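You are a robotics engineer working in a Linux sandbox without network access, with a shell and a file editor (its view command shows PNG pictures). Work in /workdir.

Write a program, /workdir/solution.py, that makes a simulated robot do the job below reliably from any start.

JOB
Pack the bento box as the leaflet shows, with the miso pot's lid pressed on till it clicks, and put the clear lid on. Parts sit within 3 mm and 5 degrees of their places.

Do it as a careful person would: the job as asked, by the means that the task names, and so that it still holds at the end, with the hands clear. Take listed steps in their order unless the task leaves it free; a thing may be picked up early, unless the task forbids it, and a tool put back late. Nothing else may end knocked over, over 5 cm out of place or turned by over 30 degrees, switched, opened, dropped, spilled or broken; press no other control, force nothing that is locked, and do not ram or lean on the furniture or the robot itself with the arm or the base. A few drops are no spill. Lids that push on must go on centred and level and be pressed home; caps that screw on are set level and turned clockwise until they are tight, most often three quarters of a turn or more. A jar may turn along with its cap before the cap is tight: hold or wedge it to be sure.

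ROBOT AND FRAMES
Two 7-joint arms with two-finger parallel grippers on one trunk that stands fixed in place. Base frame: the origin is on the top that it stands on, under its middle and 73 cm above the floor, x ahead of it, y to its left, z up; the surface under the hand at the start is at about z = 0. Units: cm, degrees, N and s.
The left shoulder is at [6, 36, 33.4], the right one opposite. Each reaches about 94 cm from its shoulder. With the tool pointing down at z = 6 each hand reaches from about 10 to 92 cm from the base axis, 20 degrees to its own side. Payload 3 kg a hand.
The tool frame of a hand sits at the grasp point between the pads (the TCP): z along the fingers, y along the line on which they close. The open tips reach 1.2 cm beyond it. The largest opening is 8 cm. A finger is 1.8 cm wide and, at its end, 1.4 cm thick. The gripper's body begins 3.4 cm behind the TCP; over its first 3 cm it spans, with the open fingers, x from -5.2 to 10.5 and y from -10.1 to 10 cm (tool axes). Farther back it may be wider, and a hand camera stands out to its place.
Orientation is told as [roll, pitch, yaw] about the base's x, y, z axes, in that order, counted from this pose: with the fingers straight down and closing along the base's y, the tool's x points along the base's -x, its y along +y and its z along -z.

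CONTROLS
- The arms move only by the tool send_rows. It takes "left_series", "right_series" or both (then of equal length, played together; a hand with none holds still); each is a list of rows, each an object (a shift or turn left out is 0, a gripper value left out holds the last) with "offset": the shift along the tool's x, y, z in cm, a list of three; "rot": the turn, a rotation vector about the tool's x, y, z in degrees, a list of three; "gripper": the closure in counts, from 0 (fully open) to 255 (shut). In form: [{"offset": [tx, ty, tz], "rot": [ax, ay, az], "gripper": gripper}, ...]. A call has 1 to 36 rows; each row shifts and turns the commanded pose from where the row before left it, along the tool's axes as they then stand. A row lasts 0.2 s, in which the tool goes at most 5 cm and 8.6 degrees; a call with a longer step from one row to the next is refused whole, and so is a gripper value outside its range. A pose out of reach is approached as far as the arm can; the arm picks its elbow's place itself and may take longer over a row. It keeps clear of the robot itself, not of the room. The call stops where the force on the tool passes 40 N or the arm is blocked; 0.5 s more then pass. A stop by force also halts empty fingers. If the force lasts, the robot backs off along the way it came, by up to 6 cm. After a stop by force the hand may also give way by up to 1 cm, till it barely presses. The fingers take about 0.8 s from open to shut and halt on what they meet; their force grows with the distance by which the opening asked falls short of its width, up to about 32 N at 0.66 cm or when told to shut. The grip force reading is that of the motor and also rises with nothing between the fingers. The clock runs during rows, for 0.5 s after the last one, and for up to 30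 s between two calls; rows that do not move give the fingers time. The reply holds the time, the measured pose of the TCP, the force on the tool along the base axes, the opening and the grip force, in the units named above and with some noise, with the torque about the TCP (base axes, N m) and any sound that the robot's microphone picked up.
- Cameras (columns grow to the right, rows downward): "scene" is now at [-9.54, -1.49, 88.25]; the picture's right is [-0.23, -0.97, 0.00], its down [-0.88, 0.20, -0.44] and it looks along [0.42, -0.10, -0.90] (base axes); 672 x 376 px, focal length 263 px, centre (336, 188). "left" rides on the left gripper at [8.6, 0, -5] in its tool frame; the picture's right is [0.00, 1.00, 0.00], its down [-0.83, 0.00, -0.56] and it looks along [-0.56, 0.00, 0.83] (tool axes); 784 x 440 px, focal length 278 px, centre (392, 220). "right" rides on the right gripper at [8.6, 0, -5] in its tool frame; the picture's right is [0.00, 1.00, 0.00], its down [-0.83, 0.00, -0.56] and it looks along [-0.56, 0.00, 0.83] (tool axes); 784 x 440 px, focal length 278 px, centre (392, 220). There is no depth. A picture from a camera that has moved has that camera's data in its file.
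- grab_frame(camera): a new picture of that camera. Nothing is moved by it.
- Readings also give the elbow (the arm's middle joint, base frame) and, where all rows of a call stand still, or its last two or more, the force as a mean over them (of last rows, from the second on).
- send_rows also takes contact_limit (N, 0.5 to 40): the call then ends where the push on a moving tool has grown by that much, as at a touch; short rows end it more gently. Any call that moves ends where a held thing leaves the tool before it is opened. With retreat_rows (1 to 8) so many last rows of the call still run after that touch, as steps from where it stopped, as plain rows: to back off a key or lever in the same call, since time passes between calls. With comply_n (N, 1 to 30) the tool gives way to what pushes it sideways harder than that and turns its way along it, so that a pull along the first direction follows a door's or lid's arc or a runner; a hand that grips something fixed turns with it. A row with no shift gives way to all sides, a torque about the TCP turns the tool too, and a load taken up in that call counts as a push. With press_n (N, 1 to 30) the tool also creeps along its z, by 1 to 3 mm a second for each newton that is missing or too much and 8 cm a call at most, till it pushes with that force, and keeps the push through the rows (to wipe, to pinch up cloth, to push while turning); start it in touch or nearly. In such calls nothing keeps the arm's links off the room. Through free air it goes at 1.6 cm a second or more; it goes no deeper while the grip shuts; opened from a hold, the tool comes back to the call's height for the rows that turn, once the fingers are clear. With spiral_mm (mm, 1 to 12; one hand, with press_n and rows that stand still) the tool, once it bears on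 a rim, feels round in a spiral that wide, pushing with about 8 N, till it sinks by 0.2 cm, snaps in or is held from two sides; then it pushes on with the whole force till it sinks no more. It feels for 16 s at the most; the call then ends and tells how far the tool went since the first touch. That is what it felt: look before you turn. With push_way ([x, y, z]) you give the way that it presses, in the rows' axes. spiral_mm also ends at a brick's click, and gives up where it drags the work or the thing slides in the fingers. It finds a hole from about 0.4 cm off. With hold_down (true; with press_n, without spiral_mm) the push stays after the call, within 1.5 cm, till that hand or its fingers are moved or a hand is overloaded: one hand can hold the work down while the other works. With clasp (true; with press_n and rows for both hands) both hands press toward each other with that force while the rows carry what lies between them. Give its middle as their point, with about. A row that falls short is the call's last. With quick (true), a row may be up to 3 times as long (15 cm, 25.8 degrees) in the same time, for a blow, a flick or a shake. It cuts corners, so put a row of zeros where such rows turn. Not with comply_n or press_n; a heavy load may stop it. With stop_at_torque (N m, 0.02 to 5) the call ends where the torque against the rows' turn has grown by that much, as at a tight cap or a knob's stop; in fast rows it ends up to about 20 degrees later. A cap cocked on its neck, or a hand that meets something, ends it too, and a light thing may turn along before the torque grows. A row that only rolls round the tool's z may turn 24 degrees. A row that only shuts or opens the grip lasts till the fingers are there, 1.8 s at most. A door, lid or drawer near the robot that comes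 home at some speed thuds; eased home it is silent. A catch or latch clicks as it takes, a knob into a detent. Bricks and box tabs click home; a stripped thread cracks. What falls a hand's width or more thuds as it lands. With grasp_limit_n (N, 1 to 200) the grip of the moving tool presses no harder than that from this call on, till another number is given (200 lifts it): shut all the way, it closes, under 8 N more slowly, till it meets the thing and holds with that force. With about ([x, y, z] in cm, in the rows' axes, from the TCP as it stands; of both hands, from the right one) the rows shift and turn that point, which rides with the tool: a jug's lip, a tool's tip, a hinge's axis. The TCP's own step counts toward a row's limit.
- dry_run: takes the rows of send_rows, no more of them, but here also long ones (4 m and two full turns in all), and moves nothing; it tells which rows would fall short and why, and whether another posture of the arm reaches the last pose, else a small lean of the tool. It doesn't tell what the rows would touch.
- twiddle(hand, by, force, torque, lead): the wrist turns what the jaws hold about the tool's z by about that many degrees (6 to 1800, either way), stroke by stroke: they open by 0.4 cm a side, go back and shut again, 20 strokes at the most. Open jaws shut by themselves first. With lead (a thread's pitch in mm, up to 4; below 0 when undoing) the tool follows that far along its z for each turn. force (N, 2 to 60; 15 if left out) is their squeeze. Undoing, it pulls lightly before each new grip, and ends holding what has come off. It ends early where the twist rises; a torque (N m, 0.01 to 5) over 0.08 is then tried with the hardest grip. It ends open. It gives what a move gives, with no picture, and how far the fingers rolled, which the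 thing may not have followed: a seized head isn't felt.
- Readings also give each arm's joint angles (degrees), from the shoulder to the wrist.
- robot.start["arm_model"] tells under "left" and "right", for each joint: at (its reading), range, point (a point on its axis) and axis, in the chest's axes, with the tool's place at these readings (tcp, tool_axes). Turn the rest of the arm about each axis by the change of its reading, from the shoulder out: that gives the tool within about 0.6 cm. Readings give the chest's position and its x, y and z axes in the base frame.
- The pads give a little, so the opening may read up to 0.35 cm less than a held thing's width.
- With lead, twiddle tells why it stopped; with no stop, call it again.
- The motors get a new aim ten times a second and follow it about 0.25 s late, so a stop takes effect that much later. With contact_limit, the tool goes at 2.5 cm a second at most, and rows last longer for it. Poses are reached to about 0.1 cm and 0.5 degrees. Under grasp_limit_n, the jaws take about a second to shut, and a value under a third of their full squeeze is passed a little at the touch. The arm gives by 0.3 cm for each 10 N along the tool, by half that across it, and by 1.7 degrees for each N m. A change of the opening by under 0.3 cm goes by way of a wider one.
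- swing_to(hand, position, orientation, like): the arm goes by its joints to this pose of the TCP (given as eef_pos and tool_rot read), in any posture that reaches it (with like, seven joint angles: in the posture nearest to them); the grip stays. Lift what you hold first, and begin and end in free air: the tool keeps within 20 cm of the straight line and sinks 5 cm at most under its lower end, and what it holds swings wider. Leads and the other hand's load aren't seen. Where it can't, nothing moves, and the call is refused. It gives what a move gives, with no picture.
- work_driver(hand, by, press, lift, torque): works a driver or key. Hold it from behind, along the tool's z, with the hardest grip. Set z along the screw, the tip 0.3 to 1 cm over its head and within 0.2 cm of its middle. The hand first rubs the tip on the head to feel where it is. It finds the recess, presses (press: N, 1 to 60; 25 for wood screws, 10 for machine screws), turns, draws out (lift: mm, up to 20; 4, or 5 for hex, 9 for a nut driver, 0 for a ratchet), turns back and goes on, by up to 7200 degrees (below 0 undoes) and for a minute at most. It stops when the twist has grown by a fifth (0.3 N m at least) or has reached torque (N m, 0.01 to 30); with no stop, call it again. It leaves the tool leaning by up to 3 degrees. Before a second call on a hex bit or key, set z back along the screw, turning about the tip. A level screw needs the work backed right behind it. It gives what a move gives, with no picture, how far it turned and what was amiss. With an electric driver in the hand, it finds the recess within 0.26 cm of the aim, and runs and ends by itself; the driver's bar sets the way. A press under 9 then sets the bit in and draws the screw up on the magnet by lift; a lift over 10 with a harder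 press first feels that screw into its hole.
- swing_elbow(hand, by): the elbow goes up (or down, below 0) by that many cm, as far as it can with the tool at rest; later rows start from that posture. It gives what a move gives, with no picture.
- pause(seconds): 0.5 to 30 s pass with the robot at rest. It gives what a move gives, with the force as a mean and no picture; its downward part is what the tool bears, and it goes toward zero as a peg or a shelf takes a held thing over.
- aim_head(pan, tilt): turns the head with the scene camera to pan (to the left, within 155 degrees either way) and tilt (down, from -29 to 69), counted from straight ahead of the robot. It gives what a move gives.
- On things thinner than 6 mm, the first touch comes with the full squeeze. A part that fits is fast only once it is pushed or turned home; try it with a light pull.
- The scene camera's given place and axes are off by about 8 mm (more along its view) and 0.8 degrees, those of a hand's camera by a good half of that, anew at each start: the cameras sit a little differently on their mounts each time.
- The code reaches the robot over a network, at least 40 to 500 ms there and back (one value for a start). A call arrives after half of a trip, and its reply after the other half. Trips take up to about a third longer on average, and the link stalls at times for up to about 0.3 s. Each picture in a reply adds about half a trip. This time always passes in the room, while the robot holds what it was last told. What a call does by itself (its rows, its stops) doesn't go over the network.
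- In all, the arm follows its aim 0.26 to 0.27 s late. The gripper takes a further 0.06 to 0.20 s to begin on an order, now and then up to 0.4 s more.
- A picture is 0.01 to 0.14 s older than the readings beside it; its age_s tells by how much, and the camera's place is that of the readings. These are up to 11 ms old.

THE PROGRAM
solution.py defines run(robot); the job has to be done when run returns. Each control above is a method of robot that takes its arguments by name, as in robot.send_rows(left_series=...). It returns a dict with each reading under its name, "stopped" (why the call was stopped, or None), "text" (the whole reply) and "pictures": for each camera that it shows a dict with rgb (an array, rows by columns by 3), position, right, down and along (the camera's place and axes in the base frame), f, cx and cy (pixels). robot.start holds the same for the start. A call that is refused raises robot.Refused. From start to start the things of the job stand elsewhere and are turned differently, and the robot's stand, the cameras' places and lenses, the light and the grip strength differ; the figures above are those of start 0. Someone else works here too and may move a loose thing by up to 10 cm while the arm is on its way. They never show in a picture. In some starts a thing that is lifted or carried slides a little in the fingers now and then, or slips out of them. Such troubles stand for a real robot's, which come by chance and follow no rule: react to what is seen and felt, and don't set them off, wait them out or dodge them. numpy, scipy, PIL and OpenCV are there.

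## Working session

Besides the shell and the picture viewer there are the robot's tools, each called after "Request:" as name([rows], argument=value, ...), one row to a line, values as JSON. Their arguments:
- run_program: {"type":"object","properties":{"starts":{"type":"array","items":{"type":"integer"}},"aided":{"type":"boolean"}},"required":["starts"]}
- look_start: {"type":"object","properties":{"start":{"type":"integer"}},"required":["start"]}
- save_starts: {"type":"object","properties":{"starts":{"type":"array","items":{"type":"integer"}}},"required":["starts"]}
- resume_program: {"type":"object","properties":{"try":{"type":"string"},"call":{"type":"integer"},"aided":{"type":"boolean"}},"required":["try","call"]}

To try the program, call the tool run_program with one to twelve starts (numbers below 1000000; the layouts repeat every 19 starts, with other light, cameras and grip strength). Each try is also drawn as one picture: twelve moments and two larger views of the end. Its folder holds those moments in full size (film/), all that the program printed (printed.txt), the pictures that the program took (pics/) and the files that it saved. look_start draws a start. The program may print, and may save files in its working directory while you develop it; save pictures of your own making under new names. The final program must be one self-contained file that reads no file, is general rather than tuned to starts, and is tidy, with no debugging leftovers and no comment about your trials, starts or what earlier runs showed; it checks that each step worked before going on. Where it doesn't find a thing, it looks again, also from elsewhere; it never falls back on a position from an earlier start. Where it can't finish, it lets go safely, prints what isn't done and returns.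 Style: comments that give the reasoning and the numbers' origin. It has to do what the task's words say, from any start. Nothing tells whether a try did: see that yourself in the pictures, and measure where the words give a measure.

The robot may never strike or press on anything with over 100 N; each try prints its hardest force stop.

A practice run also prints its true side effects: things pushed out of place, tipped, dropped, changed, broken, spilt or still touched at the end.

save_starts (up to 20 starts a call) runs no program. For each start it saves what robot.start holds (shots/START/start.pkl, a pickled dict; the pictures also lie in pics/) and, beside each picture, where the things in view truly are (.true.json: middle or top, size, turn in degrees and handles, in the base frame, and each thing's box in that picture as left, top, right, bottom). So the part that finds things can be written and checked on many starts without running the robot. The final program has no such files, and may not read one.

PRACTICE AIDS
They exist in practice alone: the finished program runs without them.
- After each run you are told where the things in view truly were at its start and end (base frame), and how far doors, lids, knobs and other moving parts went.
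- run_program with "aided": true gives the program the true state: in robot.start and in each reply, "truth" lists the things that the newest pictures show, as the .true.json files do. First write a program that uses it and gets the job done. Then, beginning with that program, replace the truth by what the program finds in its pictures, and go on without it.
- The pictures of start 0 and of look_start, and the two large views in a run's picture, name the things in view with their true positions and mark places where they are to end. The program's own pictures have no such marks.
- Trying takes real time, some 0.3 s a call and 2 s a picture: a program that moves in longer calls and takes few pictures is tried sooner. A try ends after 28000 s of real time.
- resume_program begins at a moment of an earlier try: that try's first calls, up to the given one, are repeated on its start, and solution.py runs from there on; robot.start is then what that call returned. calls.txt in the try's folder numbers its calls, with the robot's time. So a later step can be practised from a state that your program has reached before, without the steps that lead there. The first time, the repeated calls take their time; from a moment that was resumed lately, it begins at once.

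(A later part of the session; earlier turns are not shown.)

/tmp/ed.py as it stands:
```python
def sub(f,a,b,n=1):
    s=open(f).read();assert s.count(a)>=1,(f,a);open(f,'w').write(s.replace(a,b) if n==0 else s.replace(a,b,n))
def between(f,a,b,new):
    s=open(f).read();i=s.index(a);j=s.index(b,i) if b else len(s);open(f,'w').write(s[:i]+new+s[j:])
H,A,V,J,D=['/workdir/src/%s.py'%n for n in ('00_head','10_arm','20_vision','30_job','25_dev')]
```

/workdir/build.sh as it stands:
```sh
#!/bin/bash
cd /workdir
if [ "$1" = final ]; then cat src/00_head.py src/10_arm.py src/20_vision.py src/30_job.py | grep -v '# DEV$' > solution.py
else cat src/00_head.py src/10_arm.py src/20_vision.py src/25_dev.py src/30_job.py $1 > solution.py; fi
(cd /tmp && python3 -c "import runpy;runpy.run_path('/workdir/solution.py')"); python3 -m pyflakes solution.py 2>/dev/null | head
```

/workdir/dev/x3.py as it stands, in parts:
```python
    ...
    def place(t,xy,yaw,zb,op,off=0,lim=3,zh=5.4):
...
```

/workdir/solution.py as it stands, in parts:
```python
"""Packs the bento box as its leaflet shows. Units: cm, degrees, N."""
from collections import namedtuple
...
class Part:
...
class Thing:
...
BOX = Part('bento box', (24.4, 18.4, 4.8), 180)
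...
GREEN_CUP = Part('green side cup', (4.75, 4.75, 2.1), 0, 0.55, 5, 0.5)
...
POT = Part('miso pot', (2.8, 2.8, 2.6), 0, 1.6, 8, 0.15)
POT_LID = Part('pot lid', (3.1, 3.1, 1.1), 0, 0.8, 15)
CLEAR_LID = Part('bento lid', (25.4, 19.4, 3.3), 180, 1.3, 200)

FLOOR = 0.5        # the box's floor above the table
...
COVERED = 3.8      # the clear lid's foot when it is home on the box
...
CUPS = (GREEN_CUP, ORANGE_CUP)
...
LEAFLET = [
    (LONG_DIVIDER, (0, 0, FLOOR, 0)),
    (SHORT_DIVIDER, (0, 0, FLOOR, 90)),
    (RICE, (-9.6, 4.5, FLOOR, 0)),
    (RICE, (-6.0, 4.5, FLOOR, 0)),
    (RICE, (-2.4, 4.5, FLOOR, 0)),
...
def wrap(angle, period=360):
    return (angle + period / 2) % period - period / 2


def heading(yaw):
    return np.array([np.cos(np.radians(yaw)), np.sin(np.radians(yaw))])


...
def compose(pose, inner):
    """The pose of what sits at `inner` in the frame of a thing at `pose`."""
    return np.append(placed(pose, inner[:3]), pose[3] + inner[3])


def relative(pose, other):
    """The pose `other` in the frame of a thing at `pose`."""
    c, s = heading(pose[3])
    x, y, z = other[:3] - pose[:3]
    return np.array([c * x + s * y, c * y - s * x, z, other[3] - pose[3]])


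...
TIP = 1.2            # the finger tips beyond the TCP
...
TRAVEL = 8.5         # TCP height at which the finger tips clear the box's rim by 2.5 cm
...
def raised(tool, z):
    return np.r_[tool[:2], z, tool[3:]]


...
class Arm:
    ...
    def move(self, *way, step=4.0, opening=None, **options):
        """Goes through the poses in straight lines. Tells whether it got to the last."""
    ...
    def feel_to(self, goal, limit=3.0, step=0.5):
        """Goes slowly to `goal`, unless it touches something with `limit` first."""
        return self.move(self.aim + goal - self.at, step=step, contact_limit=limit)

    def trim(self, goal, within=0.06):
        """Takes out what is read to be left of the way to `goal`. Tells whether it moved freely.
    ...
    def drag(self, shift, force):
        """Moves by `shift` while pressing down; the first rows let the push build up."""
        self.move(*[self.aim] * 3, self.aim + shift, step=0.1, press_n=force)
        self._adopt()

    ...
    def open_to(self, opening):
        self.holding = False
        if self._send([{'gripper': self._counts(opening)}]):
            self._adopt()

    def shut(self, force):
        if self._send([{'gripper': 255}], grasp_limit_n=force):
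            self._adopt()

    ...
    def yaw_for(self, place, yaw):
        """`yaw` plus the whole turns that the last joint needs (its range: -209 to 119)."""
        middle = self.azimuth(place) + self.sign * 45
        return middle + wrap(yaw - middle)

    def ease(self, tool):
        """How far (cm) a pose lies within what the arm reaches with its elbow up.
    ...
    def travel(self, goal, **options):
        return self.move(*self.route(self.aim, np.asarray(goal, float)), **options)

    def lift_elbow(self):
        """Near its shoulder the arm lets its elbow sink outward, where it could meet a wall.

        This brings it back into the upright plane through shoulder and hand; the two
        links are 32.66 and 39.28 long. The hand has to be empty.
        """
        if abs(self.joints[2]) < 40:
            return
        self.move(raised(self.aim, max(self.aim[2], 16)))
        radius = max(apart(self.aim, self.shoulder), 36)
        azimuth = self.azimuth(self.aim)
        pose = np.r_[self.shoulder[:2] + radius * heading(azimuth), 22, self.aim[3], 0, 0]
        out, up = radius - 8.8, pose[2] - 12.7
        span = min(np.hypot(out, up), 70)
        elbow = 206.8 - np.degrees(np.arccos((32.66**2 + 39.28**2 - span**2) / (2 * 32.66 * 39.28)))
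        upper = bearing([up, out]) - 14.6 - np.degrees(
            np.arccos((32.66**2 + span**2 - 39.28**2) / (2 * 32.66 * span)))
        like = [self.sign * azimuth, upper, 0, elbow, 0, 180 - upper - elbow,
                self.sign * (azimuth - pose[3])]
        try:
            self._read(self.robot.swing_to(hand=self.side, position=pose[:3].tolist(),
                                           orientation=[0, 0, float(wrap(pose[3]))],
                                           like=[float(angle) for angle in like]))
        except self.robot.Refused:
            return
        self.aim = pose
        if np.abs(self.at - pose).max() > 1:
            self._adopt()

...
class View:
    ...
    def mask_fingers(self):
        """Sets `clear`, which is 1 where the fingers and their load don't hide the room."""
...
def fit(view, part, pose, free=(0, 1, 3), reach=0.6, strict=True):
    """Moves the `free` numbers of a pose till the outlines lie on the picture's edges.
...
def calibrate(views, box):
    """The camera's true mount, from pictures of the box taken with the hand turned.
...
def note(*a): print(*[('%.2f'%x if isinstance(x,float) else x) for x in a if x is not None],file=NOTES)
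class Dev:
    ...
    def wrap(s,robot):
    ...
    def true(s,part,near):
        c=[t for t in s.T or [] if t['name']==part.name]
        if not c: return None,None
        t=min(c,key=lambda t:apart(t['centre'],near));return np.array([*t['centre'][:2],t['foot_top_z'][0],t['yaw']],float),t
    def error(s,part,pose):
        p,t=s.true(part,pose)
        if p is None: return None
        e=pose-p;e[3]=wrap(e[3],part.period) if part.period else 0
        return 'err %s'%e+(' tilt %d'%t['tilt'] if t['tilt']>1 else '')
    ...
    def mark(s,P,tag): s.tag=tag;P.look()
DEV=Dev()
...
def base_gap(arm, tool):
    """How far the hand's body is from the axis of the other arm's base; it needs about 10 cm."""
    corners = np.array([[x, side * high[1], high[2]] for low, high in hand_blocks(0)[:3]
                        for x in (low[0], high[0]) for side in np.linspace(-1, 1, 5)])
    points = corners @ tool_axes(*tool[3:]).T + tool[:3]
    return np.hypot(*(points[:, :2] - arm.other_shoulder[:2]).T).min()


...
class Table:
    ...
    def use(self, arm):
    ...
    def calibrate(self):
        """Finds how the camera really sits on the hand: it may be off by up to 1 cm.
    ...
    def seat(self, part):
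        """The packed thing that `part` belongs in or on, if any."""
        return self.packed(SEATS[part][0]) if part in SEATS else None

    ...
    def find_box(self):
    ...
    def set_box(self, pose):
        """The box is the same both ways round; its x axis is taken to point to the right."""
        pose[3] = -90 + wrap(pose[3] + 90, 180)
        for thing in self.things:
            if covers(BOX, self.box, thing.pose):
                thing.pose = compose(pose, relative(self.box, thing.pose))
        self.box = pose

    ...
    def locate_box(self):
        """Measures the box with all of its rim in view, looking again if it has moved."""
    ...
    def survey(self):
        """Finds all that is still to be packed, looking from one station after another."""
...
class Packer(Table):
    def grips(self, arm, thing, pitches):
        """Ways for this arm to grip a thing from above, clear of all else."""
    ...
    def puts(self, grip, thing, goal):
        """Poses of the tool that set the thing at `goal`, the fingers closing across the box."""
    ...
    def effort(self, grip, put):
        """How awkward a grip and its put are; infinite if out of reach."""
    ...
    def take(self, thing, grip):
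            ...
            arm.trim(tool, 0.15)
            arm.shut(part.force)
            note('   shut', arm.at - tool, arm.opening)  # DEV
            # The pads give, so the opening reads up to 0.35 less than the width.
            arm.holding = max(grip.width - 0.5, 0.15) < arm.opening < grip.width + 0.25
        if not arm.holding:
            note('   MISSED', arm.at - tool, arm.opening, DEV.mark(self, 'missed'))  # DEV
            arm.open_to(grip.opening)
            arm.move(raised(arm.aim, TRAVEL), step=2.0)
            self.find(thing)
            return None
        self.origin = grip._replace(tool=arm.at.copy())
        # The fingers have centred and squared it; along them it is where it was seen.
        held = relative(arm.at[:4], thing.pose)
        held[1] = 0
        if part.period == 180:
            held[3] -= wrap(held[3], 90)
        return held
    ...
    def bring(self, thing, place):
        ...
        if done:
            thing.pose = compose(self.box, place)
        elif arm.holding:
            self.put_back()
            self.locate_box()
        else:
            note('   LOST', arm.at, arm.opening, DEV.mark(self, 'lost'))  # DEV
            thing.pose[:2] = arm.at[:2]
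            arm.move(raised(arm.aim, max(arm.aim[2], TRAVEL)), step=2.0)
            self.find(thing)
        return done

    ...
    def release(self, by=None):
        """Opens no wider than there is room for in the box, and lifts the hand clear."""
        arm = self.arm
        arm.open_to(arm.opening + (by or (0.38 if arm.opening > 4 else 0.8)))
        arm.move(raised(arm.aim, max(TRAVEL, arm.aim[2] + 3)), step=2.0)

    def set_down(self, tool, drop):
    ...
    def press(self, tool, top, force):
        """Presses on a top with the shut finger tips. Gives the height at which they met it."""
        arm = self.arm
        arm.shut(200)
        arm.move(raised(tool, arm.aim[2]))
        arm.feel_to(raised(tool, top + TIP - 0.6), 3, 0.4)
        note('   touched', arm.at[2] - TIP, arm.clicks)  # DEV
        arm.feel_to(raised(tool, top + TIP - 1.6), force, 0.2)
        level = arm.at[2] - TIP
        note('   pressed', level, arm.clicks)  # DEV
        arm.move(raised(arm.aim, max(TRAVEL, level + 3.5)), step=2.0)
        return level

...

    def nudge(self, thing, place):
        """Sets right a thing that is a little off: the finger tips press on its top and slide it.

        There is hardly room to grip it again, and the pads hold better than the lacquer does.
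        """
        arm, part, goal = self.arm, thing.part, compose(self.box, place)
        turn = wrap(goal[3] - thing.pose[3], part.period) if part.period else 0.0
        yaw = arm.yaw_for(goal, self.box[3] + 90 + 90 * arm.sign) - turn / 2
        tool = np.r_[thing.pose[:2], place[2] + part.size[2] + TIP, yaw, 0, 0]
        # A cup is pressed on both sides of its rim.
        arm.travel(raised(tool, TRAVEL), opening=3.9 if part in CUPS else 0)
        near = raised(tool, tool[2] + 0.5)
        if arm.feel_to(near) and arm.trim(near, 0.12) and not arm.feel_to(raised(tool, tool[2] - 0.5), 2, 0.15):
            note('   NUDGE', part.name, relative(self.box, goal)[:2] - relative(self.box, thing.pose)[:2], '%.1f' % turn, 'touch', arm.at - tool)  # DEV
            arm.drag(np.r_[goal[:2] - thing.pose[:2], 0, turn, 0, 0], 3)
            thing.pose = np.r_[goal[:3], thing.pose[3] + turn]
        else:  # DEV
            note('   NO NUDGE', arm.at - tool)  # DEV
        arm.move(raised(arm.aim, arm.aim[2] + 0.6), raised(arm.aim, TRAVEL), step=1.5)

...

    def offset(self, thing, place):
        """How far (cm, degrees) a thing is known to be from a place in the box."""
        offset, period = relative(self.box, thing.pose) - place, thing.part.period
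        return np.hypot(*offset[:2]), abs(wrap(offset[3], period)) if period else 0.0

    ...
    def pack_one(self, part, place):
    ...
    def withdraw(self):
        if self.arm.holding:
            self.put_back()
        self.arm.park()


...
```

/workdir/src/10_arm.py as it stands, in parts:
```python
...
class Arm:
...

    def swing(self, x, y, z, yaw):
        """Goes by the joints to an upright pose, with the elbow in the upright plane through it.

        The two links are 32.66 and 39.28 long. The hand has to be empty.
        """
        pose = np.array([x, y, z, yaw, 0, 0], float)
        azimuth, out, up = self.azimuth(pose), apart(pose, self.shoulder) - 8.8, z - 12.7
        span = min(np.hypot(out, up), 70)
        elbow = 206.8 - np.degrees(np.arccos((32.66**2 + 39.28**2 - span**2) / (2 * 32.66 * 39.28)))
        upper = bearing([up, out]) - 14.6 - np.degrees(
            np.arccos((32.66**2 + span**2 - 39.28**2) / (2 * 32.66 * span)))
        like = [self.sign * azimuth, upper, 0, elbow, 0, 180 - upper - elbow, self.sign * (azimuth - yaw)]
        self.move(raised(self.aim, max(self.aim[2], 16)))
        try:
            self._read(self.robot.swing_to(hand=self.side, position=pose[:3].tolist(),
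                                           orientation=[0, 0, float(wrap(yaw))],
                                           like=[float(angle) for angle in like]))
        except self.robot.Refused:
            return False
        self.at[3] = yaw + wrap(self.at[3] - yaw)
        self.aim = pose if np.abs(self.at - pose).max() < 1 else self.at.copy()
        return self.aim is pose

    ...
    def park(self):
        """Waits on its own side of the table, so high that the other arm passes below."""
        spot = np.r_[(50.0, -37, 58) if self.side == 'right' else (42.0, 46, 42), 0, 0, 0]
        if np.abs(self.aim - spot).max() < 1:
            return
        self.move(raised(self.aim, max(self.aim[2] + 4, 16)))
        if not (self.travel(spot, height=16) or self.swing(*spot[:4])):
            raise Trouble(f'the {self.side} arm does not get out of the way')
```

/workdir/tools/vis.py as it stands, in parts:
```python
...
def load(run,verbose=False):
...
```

```bash
cd /workdir; python3 - <<'E'
exec(open('/tmp/ed.py').read())
between(J,"    def nudge(self","    def offset(self",'''    def touch(self, thing, level, opening, turn=0.0):
        """Brings the finger tips down on a thing in the box till they touch at about `level`.

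        They close across the box, turned by `turn`. Tells whether they touched there.
        """
        def pose(arm):
            yaw = arm.yaw_for(thing.pose, self.box[3] + 90 + 90 * arm.sign) + turn
            return np.r_[thing.pose[:2], level + TIP, yaw, 0, 0]
        self.use(min(self.arms.values(),
                     key=lambda arm: (arm.ease(raised(pose(arm), TRAVEL)) < 0, arm is not self.arm)))
        arm, tool = self.arm, pose(self.arm)
        near = raised(tool, tool[2] + 0.45)
        return (arm.travel(raised(tool, TRAVEL), opening=opening) and arm.feel_to(near) and arm.trim(near, 0.08)
                and not arm.feel_to(raised(tool, tool[2] - 0.45), 2, 0.15))

    def nudge(self, thing, place):
        """Sets right a thing that is a little off: the finger tips press on its top and slide it.

        There is hardly room to grip it again, and the pads hold better than the lacquer does.
        """
        part, goal = thing.part, compose(self.box, place)
        turn = wrap(goal[3] - thing.pose[3], part.period) if part.period else 0.0
        note('   NUDGE', part.name, relative(self.box, goal)[:2] - relative(self.box, thing.pose)[:2], '%.1f' % turn)  # DEV
        # A cup is pressed on both sides of its rim.
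        if self.touch(thing, place[2] + part.size[2], 3.9 if part in CUPS else 0, -turn / 2):
            self.arm.drag(np.r_[goal[:2] - thing.pose[:2], 0, turn, 0, 0], 3)
            thing.pose = np.r_[goal[:3], thing.pose[3] + turn]
        else:  # DEV
            note('   NO NUDGE', self.arm.at)  # DEV
        self.arm.rise()

    def shift_ball(self, thing, place):
        """A ball only rocks when its top is dragged, so it is pinched just above its cup's rim.

        That is above its middle, where more than 4 N would squeeze it out of the fingers.
        """
        goal = compose(self.box, place)
        note('   PINCH', thing.part.name, relative(self.box, goal)[:2] - relative(self.box, thing.pose)[:2])  # DEV
        if self.touch(thing, FLOOR + GREEN_CUP.size[2], 3.9):
            arm = self.arm
            arm.shut(4)
            # The fingers have centred it; along them it is where it was seen.
            along = heading(arm.at[3])
            end = np.r_[goal[:2] - along * ((thing.pose[:2] - arm.at[:2]) @ along), arm.at[2] + 0.2, arm.at[3:]]
            arm.move(raised(arm.aim, arm.aim[2] + 0.2), step=0.1)
            arm.feel_to(end, step=0.1)
            arm.trim(end)
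            note('   pinched', arm.opening, arm.at - end)  # DEV
            arm.open_to(3.9)
            thing.pose = goal
        self.arm.rise()

''')
sub(A,"    def swing(self",'''    def rise(self, height=TRAVEL, step=1.5):
        """Goes straight up, to `height` and by 3 cm at least."""
        return self.move(raised(self.aim, max(height, self.aim[2] + 3)), step=step)

    def swing(self''')
sub(A,"        self.move(raised(self.aim, max(self.aim[2], 16)))\n        try:","        self.rise(16, 4)\n        try:")
sub(A,"        self.move(raised(self.aim, max(self.aim[2] + 4, 16)))\n","        self.rise(16, 4)\n")
sub(J,"        arm.move(raised(arm.aim, max(TRAVEL, arm.aim[2] + 3)), step=2.0)\n","        arm.rise()\n")
sub(J,"            arm.move(raised(arm.aim, TRAVEL), step=2.0)\n","            arm.rise()\n")
sub(J,"            arm.move(raised(arm.aim, max(arm.aim[2], TRAVEL)), step=2.0)\n","            arm.rise()\n")
sub(J,"        arm.move(raised(arm.aim, max(TRAVEL, level + 3.5)), step=2.0)\n","        arm.rise()\n")
sub(H,"POT_LID = Part('pot lid', (3.1, 3.1, 1.1), 0, 0.8, 15)","POT_LID = Part('pot lid', (3.1, 3.1, 1.1), 0, 0.8, 200)")
E
cat > /tmp/exp.py <<'E'
def run(robot):
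    robot=DEV.wrap(robot);P=Packer(robot)
    P.use(P.arms['right']);P.find_box();P.calibrate();P.survey()
    L=[(a,np.array(b,float)) for a,b in LEAFLET]
    P.pack_one(*L[13])
    def cap(tool):
        arm=P.arm;clicks=arm.clicks;pot=P.seat(POT_LID);height=arm.aim[2];base=tool.copy();p0=pot.pose.copy()
        def look():
            arm.move(raised(arm.aim,height),step=1.0);DEV.tag='cap';v=P.look();p,s=fit(v,POT,pot.pose,(0,1))
            v.holding=False;v.mask_fingers();l,s2=fit(v,POT_LID,np.r_[arm.at[:2],arm.at[2]-1.45,0],(0,1),.4)
            note('   CAP look pot moved',relative(base[:4],p)[:2]-relative(base[:4],pot.pose)[:2],'%.2f'%s,DEV.error(POT,p),'lid',relative(arm.at[:4],l)[:2],'%.2f'%s2)
            pot.pose=p;t=base.copy();t[:2]+=p[:2]-p0[:2];return t
        def probe(t,dx,dy,hard):
            spot=t.copy();spot[:2]+=dx*heading(t[3])+dy*heading(t[3]+90);above=raised(spot,t[2]+.95)
            arm.feel_to(above);arm.trim(above,.04)
            arm.feel_to(raised(spot,t[2]-.2),2,.1);a=arm.at.copy()
            if hard: arm.feel_to(raised(spot,t[2]-1.2),hard,.15)
            note('   CAP',dx,dy,hard,'at',relative(t[:4],a[:4])[:3],'then %.2f'%(arm.at[2]-t[2]),'clicks',arm.clicks-clicks,'%.2f'%arm.opening)
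            return arm.clicks>clicks
        for dx,dy,hard in [(0,0,0),(.12,0,0),(-.12,0,0),(0,.12,0),(0,-.12,0),(.24,0,0),(-.24,0,0),(0,.24,0),(0,-.24,0),(0,.3,12),(.3,0,12),(0,-.18,12),(-.18,0,12),(0,0,12),(0,0,20),(0,0,30)]:
            if probe(look(),dx,dy,hard): break
        P.release();return arm.clicks>clicks
    P.cap=cap
    try: P.pack_one(*L[14])
    except Trouble as t: note('TROUBLE',str(t))
    lift=P.lift
    def tilt(tag):
        DEV.mark(P,tag);p,t=DEV.true(CLEAR_LID,P.arm.at);b,_=DEV.true(BOX,P.arm.at);note('TILT',tag,p,t and t['tilt'],'box',b,'at',P.arm.at,P.arm.opening)
    def lift2(h):
        tilt('gripped');r=lift(h);tilt('lifted');return r
    P.lift=lift2
    put=P.put_in
    def put2(*a):
        tilt('arrived');return put(*a)
    P.put_in=put2
    P.locate_box()
    try: P.pack_one(*L[-1])
    except Trouble as t: note('TROUBLE',str(t))
    P.withdraw()
E
./build.sh /tmp/exp.py
cat > /tmp/plan.py <<'E'
import runpy,pickle,json,glob,numpy as np
G=runpy.run_path('/workdir/solution.py');globals().update(G)
for s in range(19):
    S=pickle.load(open(f'/workdir/shots/{s}/start.pkl','rb'))
    T={}
    for f in glob.glob(f'/workdir/shots/{s}/pics/*.true.json')+glob.glob(f'/workdir/shots/{s}/*.true.json'):
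        j=json.load(open(f));j=j if isinstance(j,list) else j.get('things',j)
        for t in j: T.setdefault(t['name'],t)
    class R: start=S
    P=Packer(R);pose=lambda t:np.array([*t['centre'][:2],0,t['yaw']],float)
    P.set_box(pose(T['bento box']));th=Thing(CLEAR_LID,pose(T['bento lid']));P.things=[th]
    goal=compose(P.box,np.array([0,0,COVERED,0]))
    O=[(g,p) for a in P.arms.values() for g in P.grips(a,th,(0,-10,-20,15,25,33,40)) for p in P.puts(g,th,goal)]
    O=sorted([(P.effort(g,p),g.arm.side[0],int(g.tool[3]),int(g.tool[4]),g.width,round(g.arm.ease(g.tool),1),round(g.arm.base_gap(g.tool),1)) for g,p in O])
    print(s,[(int(o[0]),*[float(x) if isinstance(x,np.floating) else x for x in o[1:]]) for o in O[:4] if o[0]<1e9])
E
cd /tmp && python3 /tmp/plan.py
```

```text
0 [(18, 'l', -182, 0, 6.0, 3.6, 12.2), (24, 'r', -2, 33, 6.0, 2.4, 65.5), (38, 'l', -183, -10, 6.0, 2.4, 13.4), (38, 'r', -3, 40, 6.0, 5.3, 65.7)]
1 [(8, 'l', -97, 0, 1.2, 3.5, 11.3), (9, 'r', -7, 25, 6.0, 2.7, 65.6), (19, 'l', -187, 0, 6.0, 3.5, 15.7), (25, 'r', -7, 33, 6.0, 5.8, 66.0)]
2 [(1, 'l', -89, 0, 1.2, 5.1, 11.6), (8, 'r', 0, 25, 6.0, 2.9, 63.7), (18, 'l', -180, 0, 6.0, 5.1, 16.0), (21, 'l', -89, -10, 1.2, 8.2, 11.6)]
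3 [(8, 'r', 0, 25, 6.0, 2.2, 61.2), (18, 'l', -180, 0, 6.0, 7.6, 15.1), (22, 'l', -90, 0, 1.2, 7.6, 10.8), (24, 'r', 0, 33, 6.0, 5.4, 61.4)]
4 [(2, 'l', -85, 0, 1.2, 4.3, 13.4), (10, 'r', 4, 25, 6.0, 4.4, 64.4), (18, 'l', 4, 0, 6.0, 2.8, 12.3), (20, 'l', -175, 0, 6.0, 4.3, 17.6)]
5 [(23, 'l', -168, 0, 6.0, 4.6, 14.5), (29, 'r', 11, 33, 6.0, 4.8, 63.9), (36, 'r', 12, 25, 6.0, 1.6, 63.9), (43, 'l', -168, -10, 6.0, 4.2, 15.7)]
6 [(5, 'l', -110, 0, 1.2, 7.6, 11.9), (11, 'r', 69, 33, 1.2, 2.3, 61.4), (22, 'l', -201, 0, 6.0, 6.7, 14.8), (23, 'l', -20, 0, 6.0, 5.3, 11.6)]
7 [(22, 'l', -180, 0, 6.0, 7.5, 11.4), (37, 'r', 0, 33, 6.0, 1.8, 61.3), (39, 'l', -180, -10, 6.0, 6.5, 12.5), (39, 'r', 0, 40, 6.0, 4.6, 61.5)]
8 [(0, 'r', 171, -20, 6.0, 2.4, 66.3), (2, 'l', -99, 0, 1.2, 2.9, 13.6), (9, 'r', -9, 25, 6.0, 4.9, 66.6), (19, 'l', -189, 0, 6.0, 2.9, 18.0)]
9 [(21, 'l', -183, 0, 6.0, 6.4, 12.4), (27, 'r', -3, 33, 6.0, 2.7, 62.7), (41, 'l', -182, -10, 6.0, 5.2, 13.5), (41, 'r', -3, 40, 6.0, 5.5, 62.9)]
10 [(19, 'l', -186, 0, 6.0, 8.4, 12.9), (24, 'r', 84, 40, 1.2, 3.3, 56.1), (25, 'r', -6, 33, 6.0, 2.7, 55.7), (39, 'l', -186, -10, 6.0, 8.4, 13.8)]
11 [(11, 'r', 0, 25, 6.0, 2.4, 66.7), (13, 'l', -90, 0, 1.2, 2.0, 11.2), (21, 'l', -180, 0, 6.0, 2.0, 15.5), (27, 'r', 0, 33, 6.0, 5.6, 67.0)]
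12 [(3, 'l', -73, 0, 1.2, 2.7, 12.1), (9, 'r', 17, 25, 6.0, 3.3, 65.8), (19, 'l', -163, 0, 6.0, 2.7, 16.1), (23, 'l', -72, -10, 1.2, 6.0, 11.9)]
13 [(10, 'l', -120, 0, 1.2, 4.1, 11.5), (24, 'l', -210, 0, 6.0, 4.1, 14.4), (29, 'r', 60, 40, 1.2, 4.2, 64.0), (29, 'l', -119, -10, 1.2, 6.3, 12.0)]
14 [(23, 'l', -205, 0, 6.0, 2.3, 14.3), (27, 'r', 65, 40, 1.2, 2.6, 66.2), (29, 'r', -25, 33, 6.0, 4.7, 69.0), (36, 'r', -24, 25, 6.0, 1.6, 68.5)]
15 [(9, 'r', 2, 25, 6.0, 5.0, 67.1), (19, 'l', -88, 0, 1.2, 1.7, 13.9), (21, 'l', -88, -10, 1.2, 4.8, 13.9), (25, 'r', 2, 33, 6.0, 8.2, 67.3)]
16 [(1, 'r', 172, -20, 6.0, 2.7, 62.5), (3, 'l', -98, 0, 1.2, 6.7, 13.4), (9, 'r', -8, 25, 6.0, 4.6, 62.7), (9, 'r', 81, 33, 1.2, 2.5, 63.1)]
17 [(-11, 'r', 0, 15, 6.0, 2.6, 74.3), (8, 'r', 0, 25, 6.0, 6.3, 74.6), (24, 'r', 0, 33, 6.0, 9.4, 74.8), (26, 'r', -90, 25, 1.2, 2.3, 76.8)]
18 [(1, 'l', -85, 0, 1.2, 4.7, 13.9), (7, 'r', 4, 25, 6.0, 4.8, 64.0), (17, 'l', -175, 0, 6.0, 4.7, 18.1), (19, 'l', 5, 0, 6.0, 2.9, 12.8)]
```

Request:
run_program(starts=[0,3,7,17,13,9], aided=true)

```text
start 0: the program ran to its end; ended at 439 s after 266 calls; force stops 0; side effects: none; picture: runs/023_start0/film.png
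truly, at the start (base frame, cm): bento box middle [30.8, -8.9, 2.4], turned -89.0 degrees; long divider middle [47.5, -44.8, 2.9], turned -118.0 degrees; short divider middle [44.4, -43.1, 2.9], turned -118.0 degrees; rice roll middle [29.2, 25.2, 2.3], turned -84.0 degrees; rice roll middle [29.9, 18.7, 2.3], turned -84.0 degrees; rice roll middle [30.7, 12.2, 2.3], turned -84.0 degrees; omelette slice middle [21.8, 17.8, 2.0], turned -84.0 degrees; omelette slice middle [22.5, 11.3, 2.0], turned -84.0 degrees; sushi roll middle [14.5, 17.0, 2.1], turned -84.0 degrees; sushi roll middle [15.3, 10.5, 2.1], turned -84.0 degrees; cherry tomato middle [13.8, 23.6, 2.1], turned -84.0 degrees; meatball middle [21.0, 24.4, 2.2], turned -84.0 degrees; green side cup middle [41.4, 9.5, 1.0], turned -74.0 degrees; orange side cup middle [44.4, -5.3, 1.0], turned -86.0 degrees; miso pot middle [41.5, -25.3, 1.3], turned -78.0 degrees; bento lid middle [23.9, -36.9, 1.7], turned -93.0 degrees
truly, at the end (base frame, cm): bento box middle [35.8, 5.9, 2.4], turned -126.0 degrees; long divider middle [47.5, -44.8, 2.9], turned -118.0 degrees; short divider middle [44.4, -43.1, 2.9], turned -118.0 degrees; rice roll middle [28.8, 37.4, 2.3], turned -76.0 degrees; rice roll middle [30.4, 31.1, 2.3], turned -76.0 degrees; rice roll middle [31.9, 24.8, 2.3], turned -76.0 degrees; omelette slice middle [22.4, 29.1, 2.0], turned -76.0 degrees; omelette slice middle [24.0, 22.8, 2.0], turned -76.0 degrees; sushi roll middle [15.3, 27.4, 2.1], turned -76.0 degrees; sushi roll middle [16.9, 21.1, 2.1], turned -76.0 degrees; cherry tomato middle [13.7, 33.9, 2.1], turned -76.0 degrees; meatball middle [20.8, 35.7, 2.2], turned -76.0 degrees; green side cup middle [45.1, 17.9, 1.0],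 turned -19.0 degrees; orange side cup middle [44.4, -5.3, 1.0], turned -86.0 degrees; miso pot middle [26.5, 0.8, 1.8], turned 156.0 degrees; bento lid middle [35.8, 6.0, 5.5], turned -126.0 degrees

start 3: the program ran to its end; ended at 278 s after 190 calls; force stops 0; side effects: none; picture: runs/023_start3/film.png
truly, at the start (base frame, cm): bento box middle [30.7, -3.3, 2.4], turned -86.0 degrees; long divider middle [47.6, -39.0, 2.9], turned -93.0 degrees; short divider middle [44.0, -38.9, 2.9], turned -93.0 degrees; rice roll middle [40.5, 29.1, 2.3], turned -103.0 degrees; rice roll middle [39.0, 22.7, 2.3], turned -103.0 degrees; rice roll middle [37.6, 16.4, 2.3], turned -103.0 degrees; omelette slice middle [31.0, 24.6, 2.0], turned -103.0 degrees; omelette slice middle [29.6, 18.3, 2.0], turned -103.0 degrees; sushi roll middle [23.9, 26.2, 2.1], turned -103.0 degrees; sushi roll middle [22.5, 19.9, 2.1], turned -103.0 degrees; cherry tomato middle [25.5, 32.8, 2.1], turned -103.0 degrees; meatball middle [32.6, 31.1, 2.2], turned -103.0 degrees; green side cup middle [45.7, 7.0, 1.0], turned -93.0 degrees; orange side cup middle [45.1, -0.6, 1.0], turned -87.0 degrees; miso pot middle [47.7, -8.2, 1.3], turned -91.0 degrees; bento lid middle [26.8, -31.9, 1.7], turned -90.0 degrees
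truly, at the end (base frame, cm): bento box middle [30.4, -3.6, 2.4], turned -86.0 degrees; long divider middle [47.6, -39.0, 2.9], turned -93.0 degrees; short divider middle [44.0, -38.9, 2.9], turned -93.0 degrees; rice roll middle [40.5, 29.1, 2.3], turned -103.0 degrees; rice roll middle [39.0, 22.7, 2.3], turned -103.0 degrees; rice roll middle [37.6, 16.4, 2.3], turned -103.0 degrees; omelette slice middle [31.0, 24.6, 2.0], turned -103.0 degrees; omelette slice middle [29.6, 18.3, 2.0], turned -103.0 degrees; sushi roll middle [23.9, 26.2, 2.1], turned -103.0 degrees; sushi roll middle [22.5, 19.9, 2.1], turned -103.0 degrees; cherry tomato middle [25.5, 32.8, 2.1], turned -103.0 degrees; meatball middle [32.6, 31.1, 2.2], turned -103.0 degrees; green side cup middle [45.7, 7.0, 1.0], turned -93.0 degrees; orange side cup middle [45.1, -0.6, 1.0], turned -87.0 degrees; miso pot middle [26.5, -13.5, 1.8], turned 3.0 degrees; bento lid middle [30.5, -3.5, 5.5], turned -86.0 degrees

start 7: the program ran to its end; ended at 417 s after 259 calls; force stops 0; side effects: none; picture: runs/023_start7/film.png
truly, at the start (base frame, cm): bento box middle [29.1, -3.8, 2.4], turned -94.0 degrees; long divider middle [42.9, -36.2, 2.9], turned -60.0 degrees; short divider middle [39.8, -38.0, 2.9], turned -60.0 degrees; rice roll middle [43.1, 32.8, 2.3], turned -76.0 degrees; rice roll middle [44.6, 26.5, 2.3], turned -76.0 degrees; rice roll middle [46.2, 20.2, 2.3], turned -76.0 degrees; omelette slice middle [36.7, 24.6, 2.0], turned -76.0 degrees; omelette slice middle [38.2, 18.3, 2.0], turned -76.0 degrees; sushi roll middle [29.6, 22.9, 2.1], turned -76.0 degrees; sushi roll middle [31.1, 16.6, 2.1], turned -76.0 degrees; cherry tomato middle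 [28.0, 29.4, 2.1], turned -76.0 degrees; meatball middle [35.1, 31.1, 2.2], turned -76.0 degrees; green side cup middle [44.1, 6.0, 1.0], turned -101.0 degrees; orange side cup middle [50.1, -7.4, 1.0], turned -90.0 degrees; miso pot middle [42.4, -7.2, 1.3], turned -103.0 degrees; bento lid middle [23.1, -33.0, 1.7], turned -90.0 degrees
truly, at the end (base frame, cm): bento box middle [29.8, 21.9, 2.4], turned -105.0 degrees; long divider middle [42.9, -36.2, 2.9], turned -60.0 degrees; short divider middle [39.8, -38.0, 2.9], turned -60.0 degrees; rice roll middle [53.3, 46.3, 2.3], turned -105.0 degrees; rice roll middle [51.7, 40.0, 2.3], turned -105.0 degrees; rice roll middle [50.0, 33.8, 2.3], turned -105.0 degrees; omelette slice middle [43.7, 42.1, 2.0], turned -105.0 degrees; omelette slice middle [42.1, 35.9, 2.0], turned -105.0 degrees; sushi roll middle [36.7, 44.0, 2.1], turned -105.0 degrees; sushi roll middle [35.0, 37.7, 2.1], turned -105.0 degrees; cherry tomato middle [38.4, 50.5, 2.1], turned -105.0 degrees; meatball middle [45.5, 48.6, 2.2], turned -105.0 degrees; green side cup middle [44.1, 6.0, 1.0], turned -101.0 degrees; orange side cup middle [50.1, -7.4, 1.0], turned -90.0 degrees; miso pot middle [23.0, 13.5, 1.8], turned 152.0 degrees; bento lid middle [25.5, -33.1, 2.2], turned -90.0 degrees

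start 17: the program ran to its end; ended at 377 s after 247 calls; force stops 1, the hardest at 40 N; side effects: none; picture: runs/023_start17/film.png
truly, at the start (base frame, cm): bento box middle [30.6, -14.1, 2.4], turned -92.0 degrees; long divider middle [52.1, -47.0, 2.9], turned -120.0 degrees; short divider middle [49.0, -45.3, 2.9], turned -120.0 degrees; rice roll middle [32.5, 20.5, 2.3], turned -103.0 degrees; rice roll middle [31.0, 14.2, 2.3], turned -103.0 degrees; rice roll middle [29.6, 7.8, 2.3], turned -103.0 degrees; omelette slice middle [23.0, 16.0, 2.0], turned -103.0 degrees; omelette slice middle [21.6, 9.7, 2.0], turned -103.0 degrees; sushi roll middle [15.9, 17.6, 2.1], turned -103.0 degrees; sushi roll middle [14.5, 11.3, 2.1], turned -103.0 degrees; cherry tomato middle [17.4, 24.1, 2.1], turned -103.0 degrees; meatball middle [24.5, 22.5, 2.2], turned -103.0 degrees; green side cup middle [45.2, -2.8, 1.0], turned -93.0 degrees; orange side cup middle [45.3, -10.7, 1.0], turned -103.0 degrees; miso pot middle [43.7, -19.7, 1.3], turned -66.0 degrees; bento lid middle [30.2, -44.9, 1.7], turned -90.0 degrees
truly, at the end (base frame, cm): bento box middle [24.1, -13.9, 2.4], turned -92.0 degrees; long divider middle [52.1, -47.0, 2.9], turned -120.0 degrees; short divider middle [49.0, -45.3, 2.9], turned -120.0 degrees; rice roll middle [32.5, 20.5, 2.3], turned -103.0 degrees; rice roll middle [31.0, 14.2, 2.3], turned -103.0 degrees; rice roll middle [29.6, 7.8, 2.3], turned -103.0 degrees; omelette slice middle [23.0, 16.0, 2.0], turned -103.0 degrees; omelette slice middle [21.6, 9.7, 2.0], turned -103.0 degrees; sushi roll middle [15.9, 17.6, 2.1], turned -103.0 degrees; sushi roll middle [14.5, 11.3, 2.1], turned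 -103.0 degrees; cherry tomato middle [17.4, 24.1, 2.1], turned -103.0 degrees; meatball middle [24.5, 22.5, 2.2], turned -103.0 degrees; green side cup middle [45.2, -2.8, 1.0], turned -93.0 degrees; orange side cup middle [45.3, -10.7, 1.0], turned -103.0 degrees; miso pot middle [19.2, -23.3, 1.8], turned -142.0 degrees; bento lid middle [24.1, -13.8, 5.5], turned -92.0 degrees

start 13: the program ran to its end; ended at 335 s after 207 calls; force stops 0; side effects: none; picture: runs/023_start13/film.png
truly, at the start (base frame, cm): bento box middle [25.7, -4.0, 2.4], turned -82.0 degrees; long divider middle [49.1, -33.5, 2.9], turned -90.0 degrees; short divider middle [45.5, -33.5, 2.9], turned -90.0 degrees; rice roll middle [34.1, 32.0, 2.3], turned -99.0 degrees; rice roll middle [33.1, 25.5, 2.3], turned -99.0 degrees; rice roll middle [32.0, 19.1, 2.3], turned -99.0 degrees; omelette slice middle [25.0, 26.8, 2.0], turned -99.0 degrees; omelette slice middle [23.9, 20.4, 2.0], turned -99.0 degrees; sushi roll middle [17.8, 28.0, 2.1], turned -99.0 degrees; sushi roll middle [16.7, 21.5, 2.1], turned -99.0 degrees; cherry tomato middle [18.8, 34.6, 2.1], turned -99.0 degrees; meatball middle [26.0, 33.4, 2.2], turned -99.0 degrees; green side cup middle [46.0, 11.9, 1.0], turned -84.0 degrees; orange side cup middle [48.6, -0.6, 1.0], turned -90.0 degrees; miso pot middle [41.9, -7.7, 1.3], turned -74.0 degrees; bento lid middle [27.1, -35.5, 1.7], turned -120.0 degrees
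truly, at the end (base frame, cm): bento box middle [24.9, -2.7, 2.4], turned -82.0 degrees; long divider middle [49.1, -33.5, 2.9], turned -90.0 degrees; short divider middle [45.5, -33.5, 2.9], turned -90.0 degrees; rice roll middle [34.1, 32.0, 2.3], turned -99.0 degrees; rice roll middle [33.1, 25.5, 2.3], turned -99.0 degrees; rice roll middle [32.0, 19.1, 2.3], turned -99.0 degrees; omelette slice middle [25.0, 26.8, 2.0], turned -99.0 degrees; omelette slice middle [23.9, 20.4, 2.0], turned -99.0 degrees; sushi roll middle [17.8, 28.0, 2.1], turned -99.0 degrees; sushi roll middle [16.7, 21.5, 2.1], turned -99.0 degrees; cherry tomato middle [18.8, 34.6, 2.1], turned -99.0 degrees; meatball middle [26.0, 33.4, 2.2], turned -99.0 degrees; green side cup middle [46.0, 11.9, 1.0], turned -84.0 degrees; orange side cup middle [48.6, -0.6, 1.0], turned -90.0 degrees; miso pot middle [21.9, -12.8, 1.8], turned -160.0 degrees; bento lid middle [24.9, -2.7, 5.5], turned -82.0 degrees

start 9: the program ran to its end; ended at 422 s after 263 calls; force stops 0; side effects: none; picture: runs/023_start9/film.png
truly, at the start (base frame, cm): bento box middle [29.4, -3.2, 2.4], turned -100.0 degrees; long divider middle [47.9, -37.8, 2.9], turned -64.0 degrees; short divider middle [44.7, -39.4, 2.9], turned -64.0 degrees; rice roll middle [41.3, 33.1, 2.3], turned -89.0 degrees; rice roll middle [41.4, 26.6, 2.3], turned -89.0 degrees; rice roll middle [41.5, 20.1, 2.3], turned -89.0 degrees; omelette slice middle [33.2, 26.5, 2.0], turned -89.0 degrees; omelette slice middle [33.3, 20.0, 2.0], turned -89.0 degrees; sushi roll middle [25.9, 26.4, 2.1], turned -89.0 degrees; sushi roll middle [26.0, 19.9, 2.1], turned -89.0 degrees; cherry tomato middle [25.8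, 33.1, 2.1], turned -89.0 degrees; meatball middle [33.1, 33.2, 2.2], turned -89.0 degrees; green side cup middle [47.0, 7.6, 1.0], turned -98.0 degrees; orange side cup middle [49.1, -1.9, 1.0], turned -93.0 degrees; miso pot middle [47.6, -7.8, 1.3], turned -94.0 degrees; bento lid middle [24.2, -33.9, 1.7], turned -93.0 degrees
truly, at the end (base frame, cm): bento box middle [28.9, -3.6, 2.4], turned -101.0 degrees; long divider middle [47.9, -37.8, 2.9], turned -64.0 degrees; short divider middle [44.7, -39.4, 2.9], turned -64.0 degrees; rice roll middle [41.3, 33.1, 2.3], turned -89.0 degrees; rice roll middle [41.4, 26.6, 2.3], turned -89.0 degrees; rice roll middle [41.5, 20.1, 2.3], turned -89.0 degrees; omelette slice middle [33.2, 26.5, 2.0], turned -89.0 degrees; omelette slice middle [33.3, 20.0, 2.0], turned -89.0 degrees; sushi roll middle [25.9, 26.4, 2.1], turned -89.0 degrees; sushi roll middle [26.0, 19.9, 2.1], turned -89.0 degrees; cherry tomato middle [25.8, 33.1, 2.1], turned -89.0 degrees; meatball middle [33.1, 33.2, 2.2], turned -89.0 degrees; green side cup middle [47.0, 7.6, 1.0], turned -98.0 degrees; orange side cup middle [49.1, -1.9, 1.0], turned -93.0 degrees; miso pot middle [22.7, -12.2, 1.8], turned 160.0 degrees; bento lid middle [29.0, -3.6, 5.5], turned -101.0 degrees
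```

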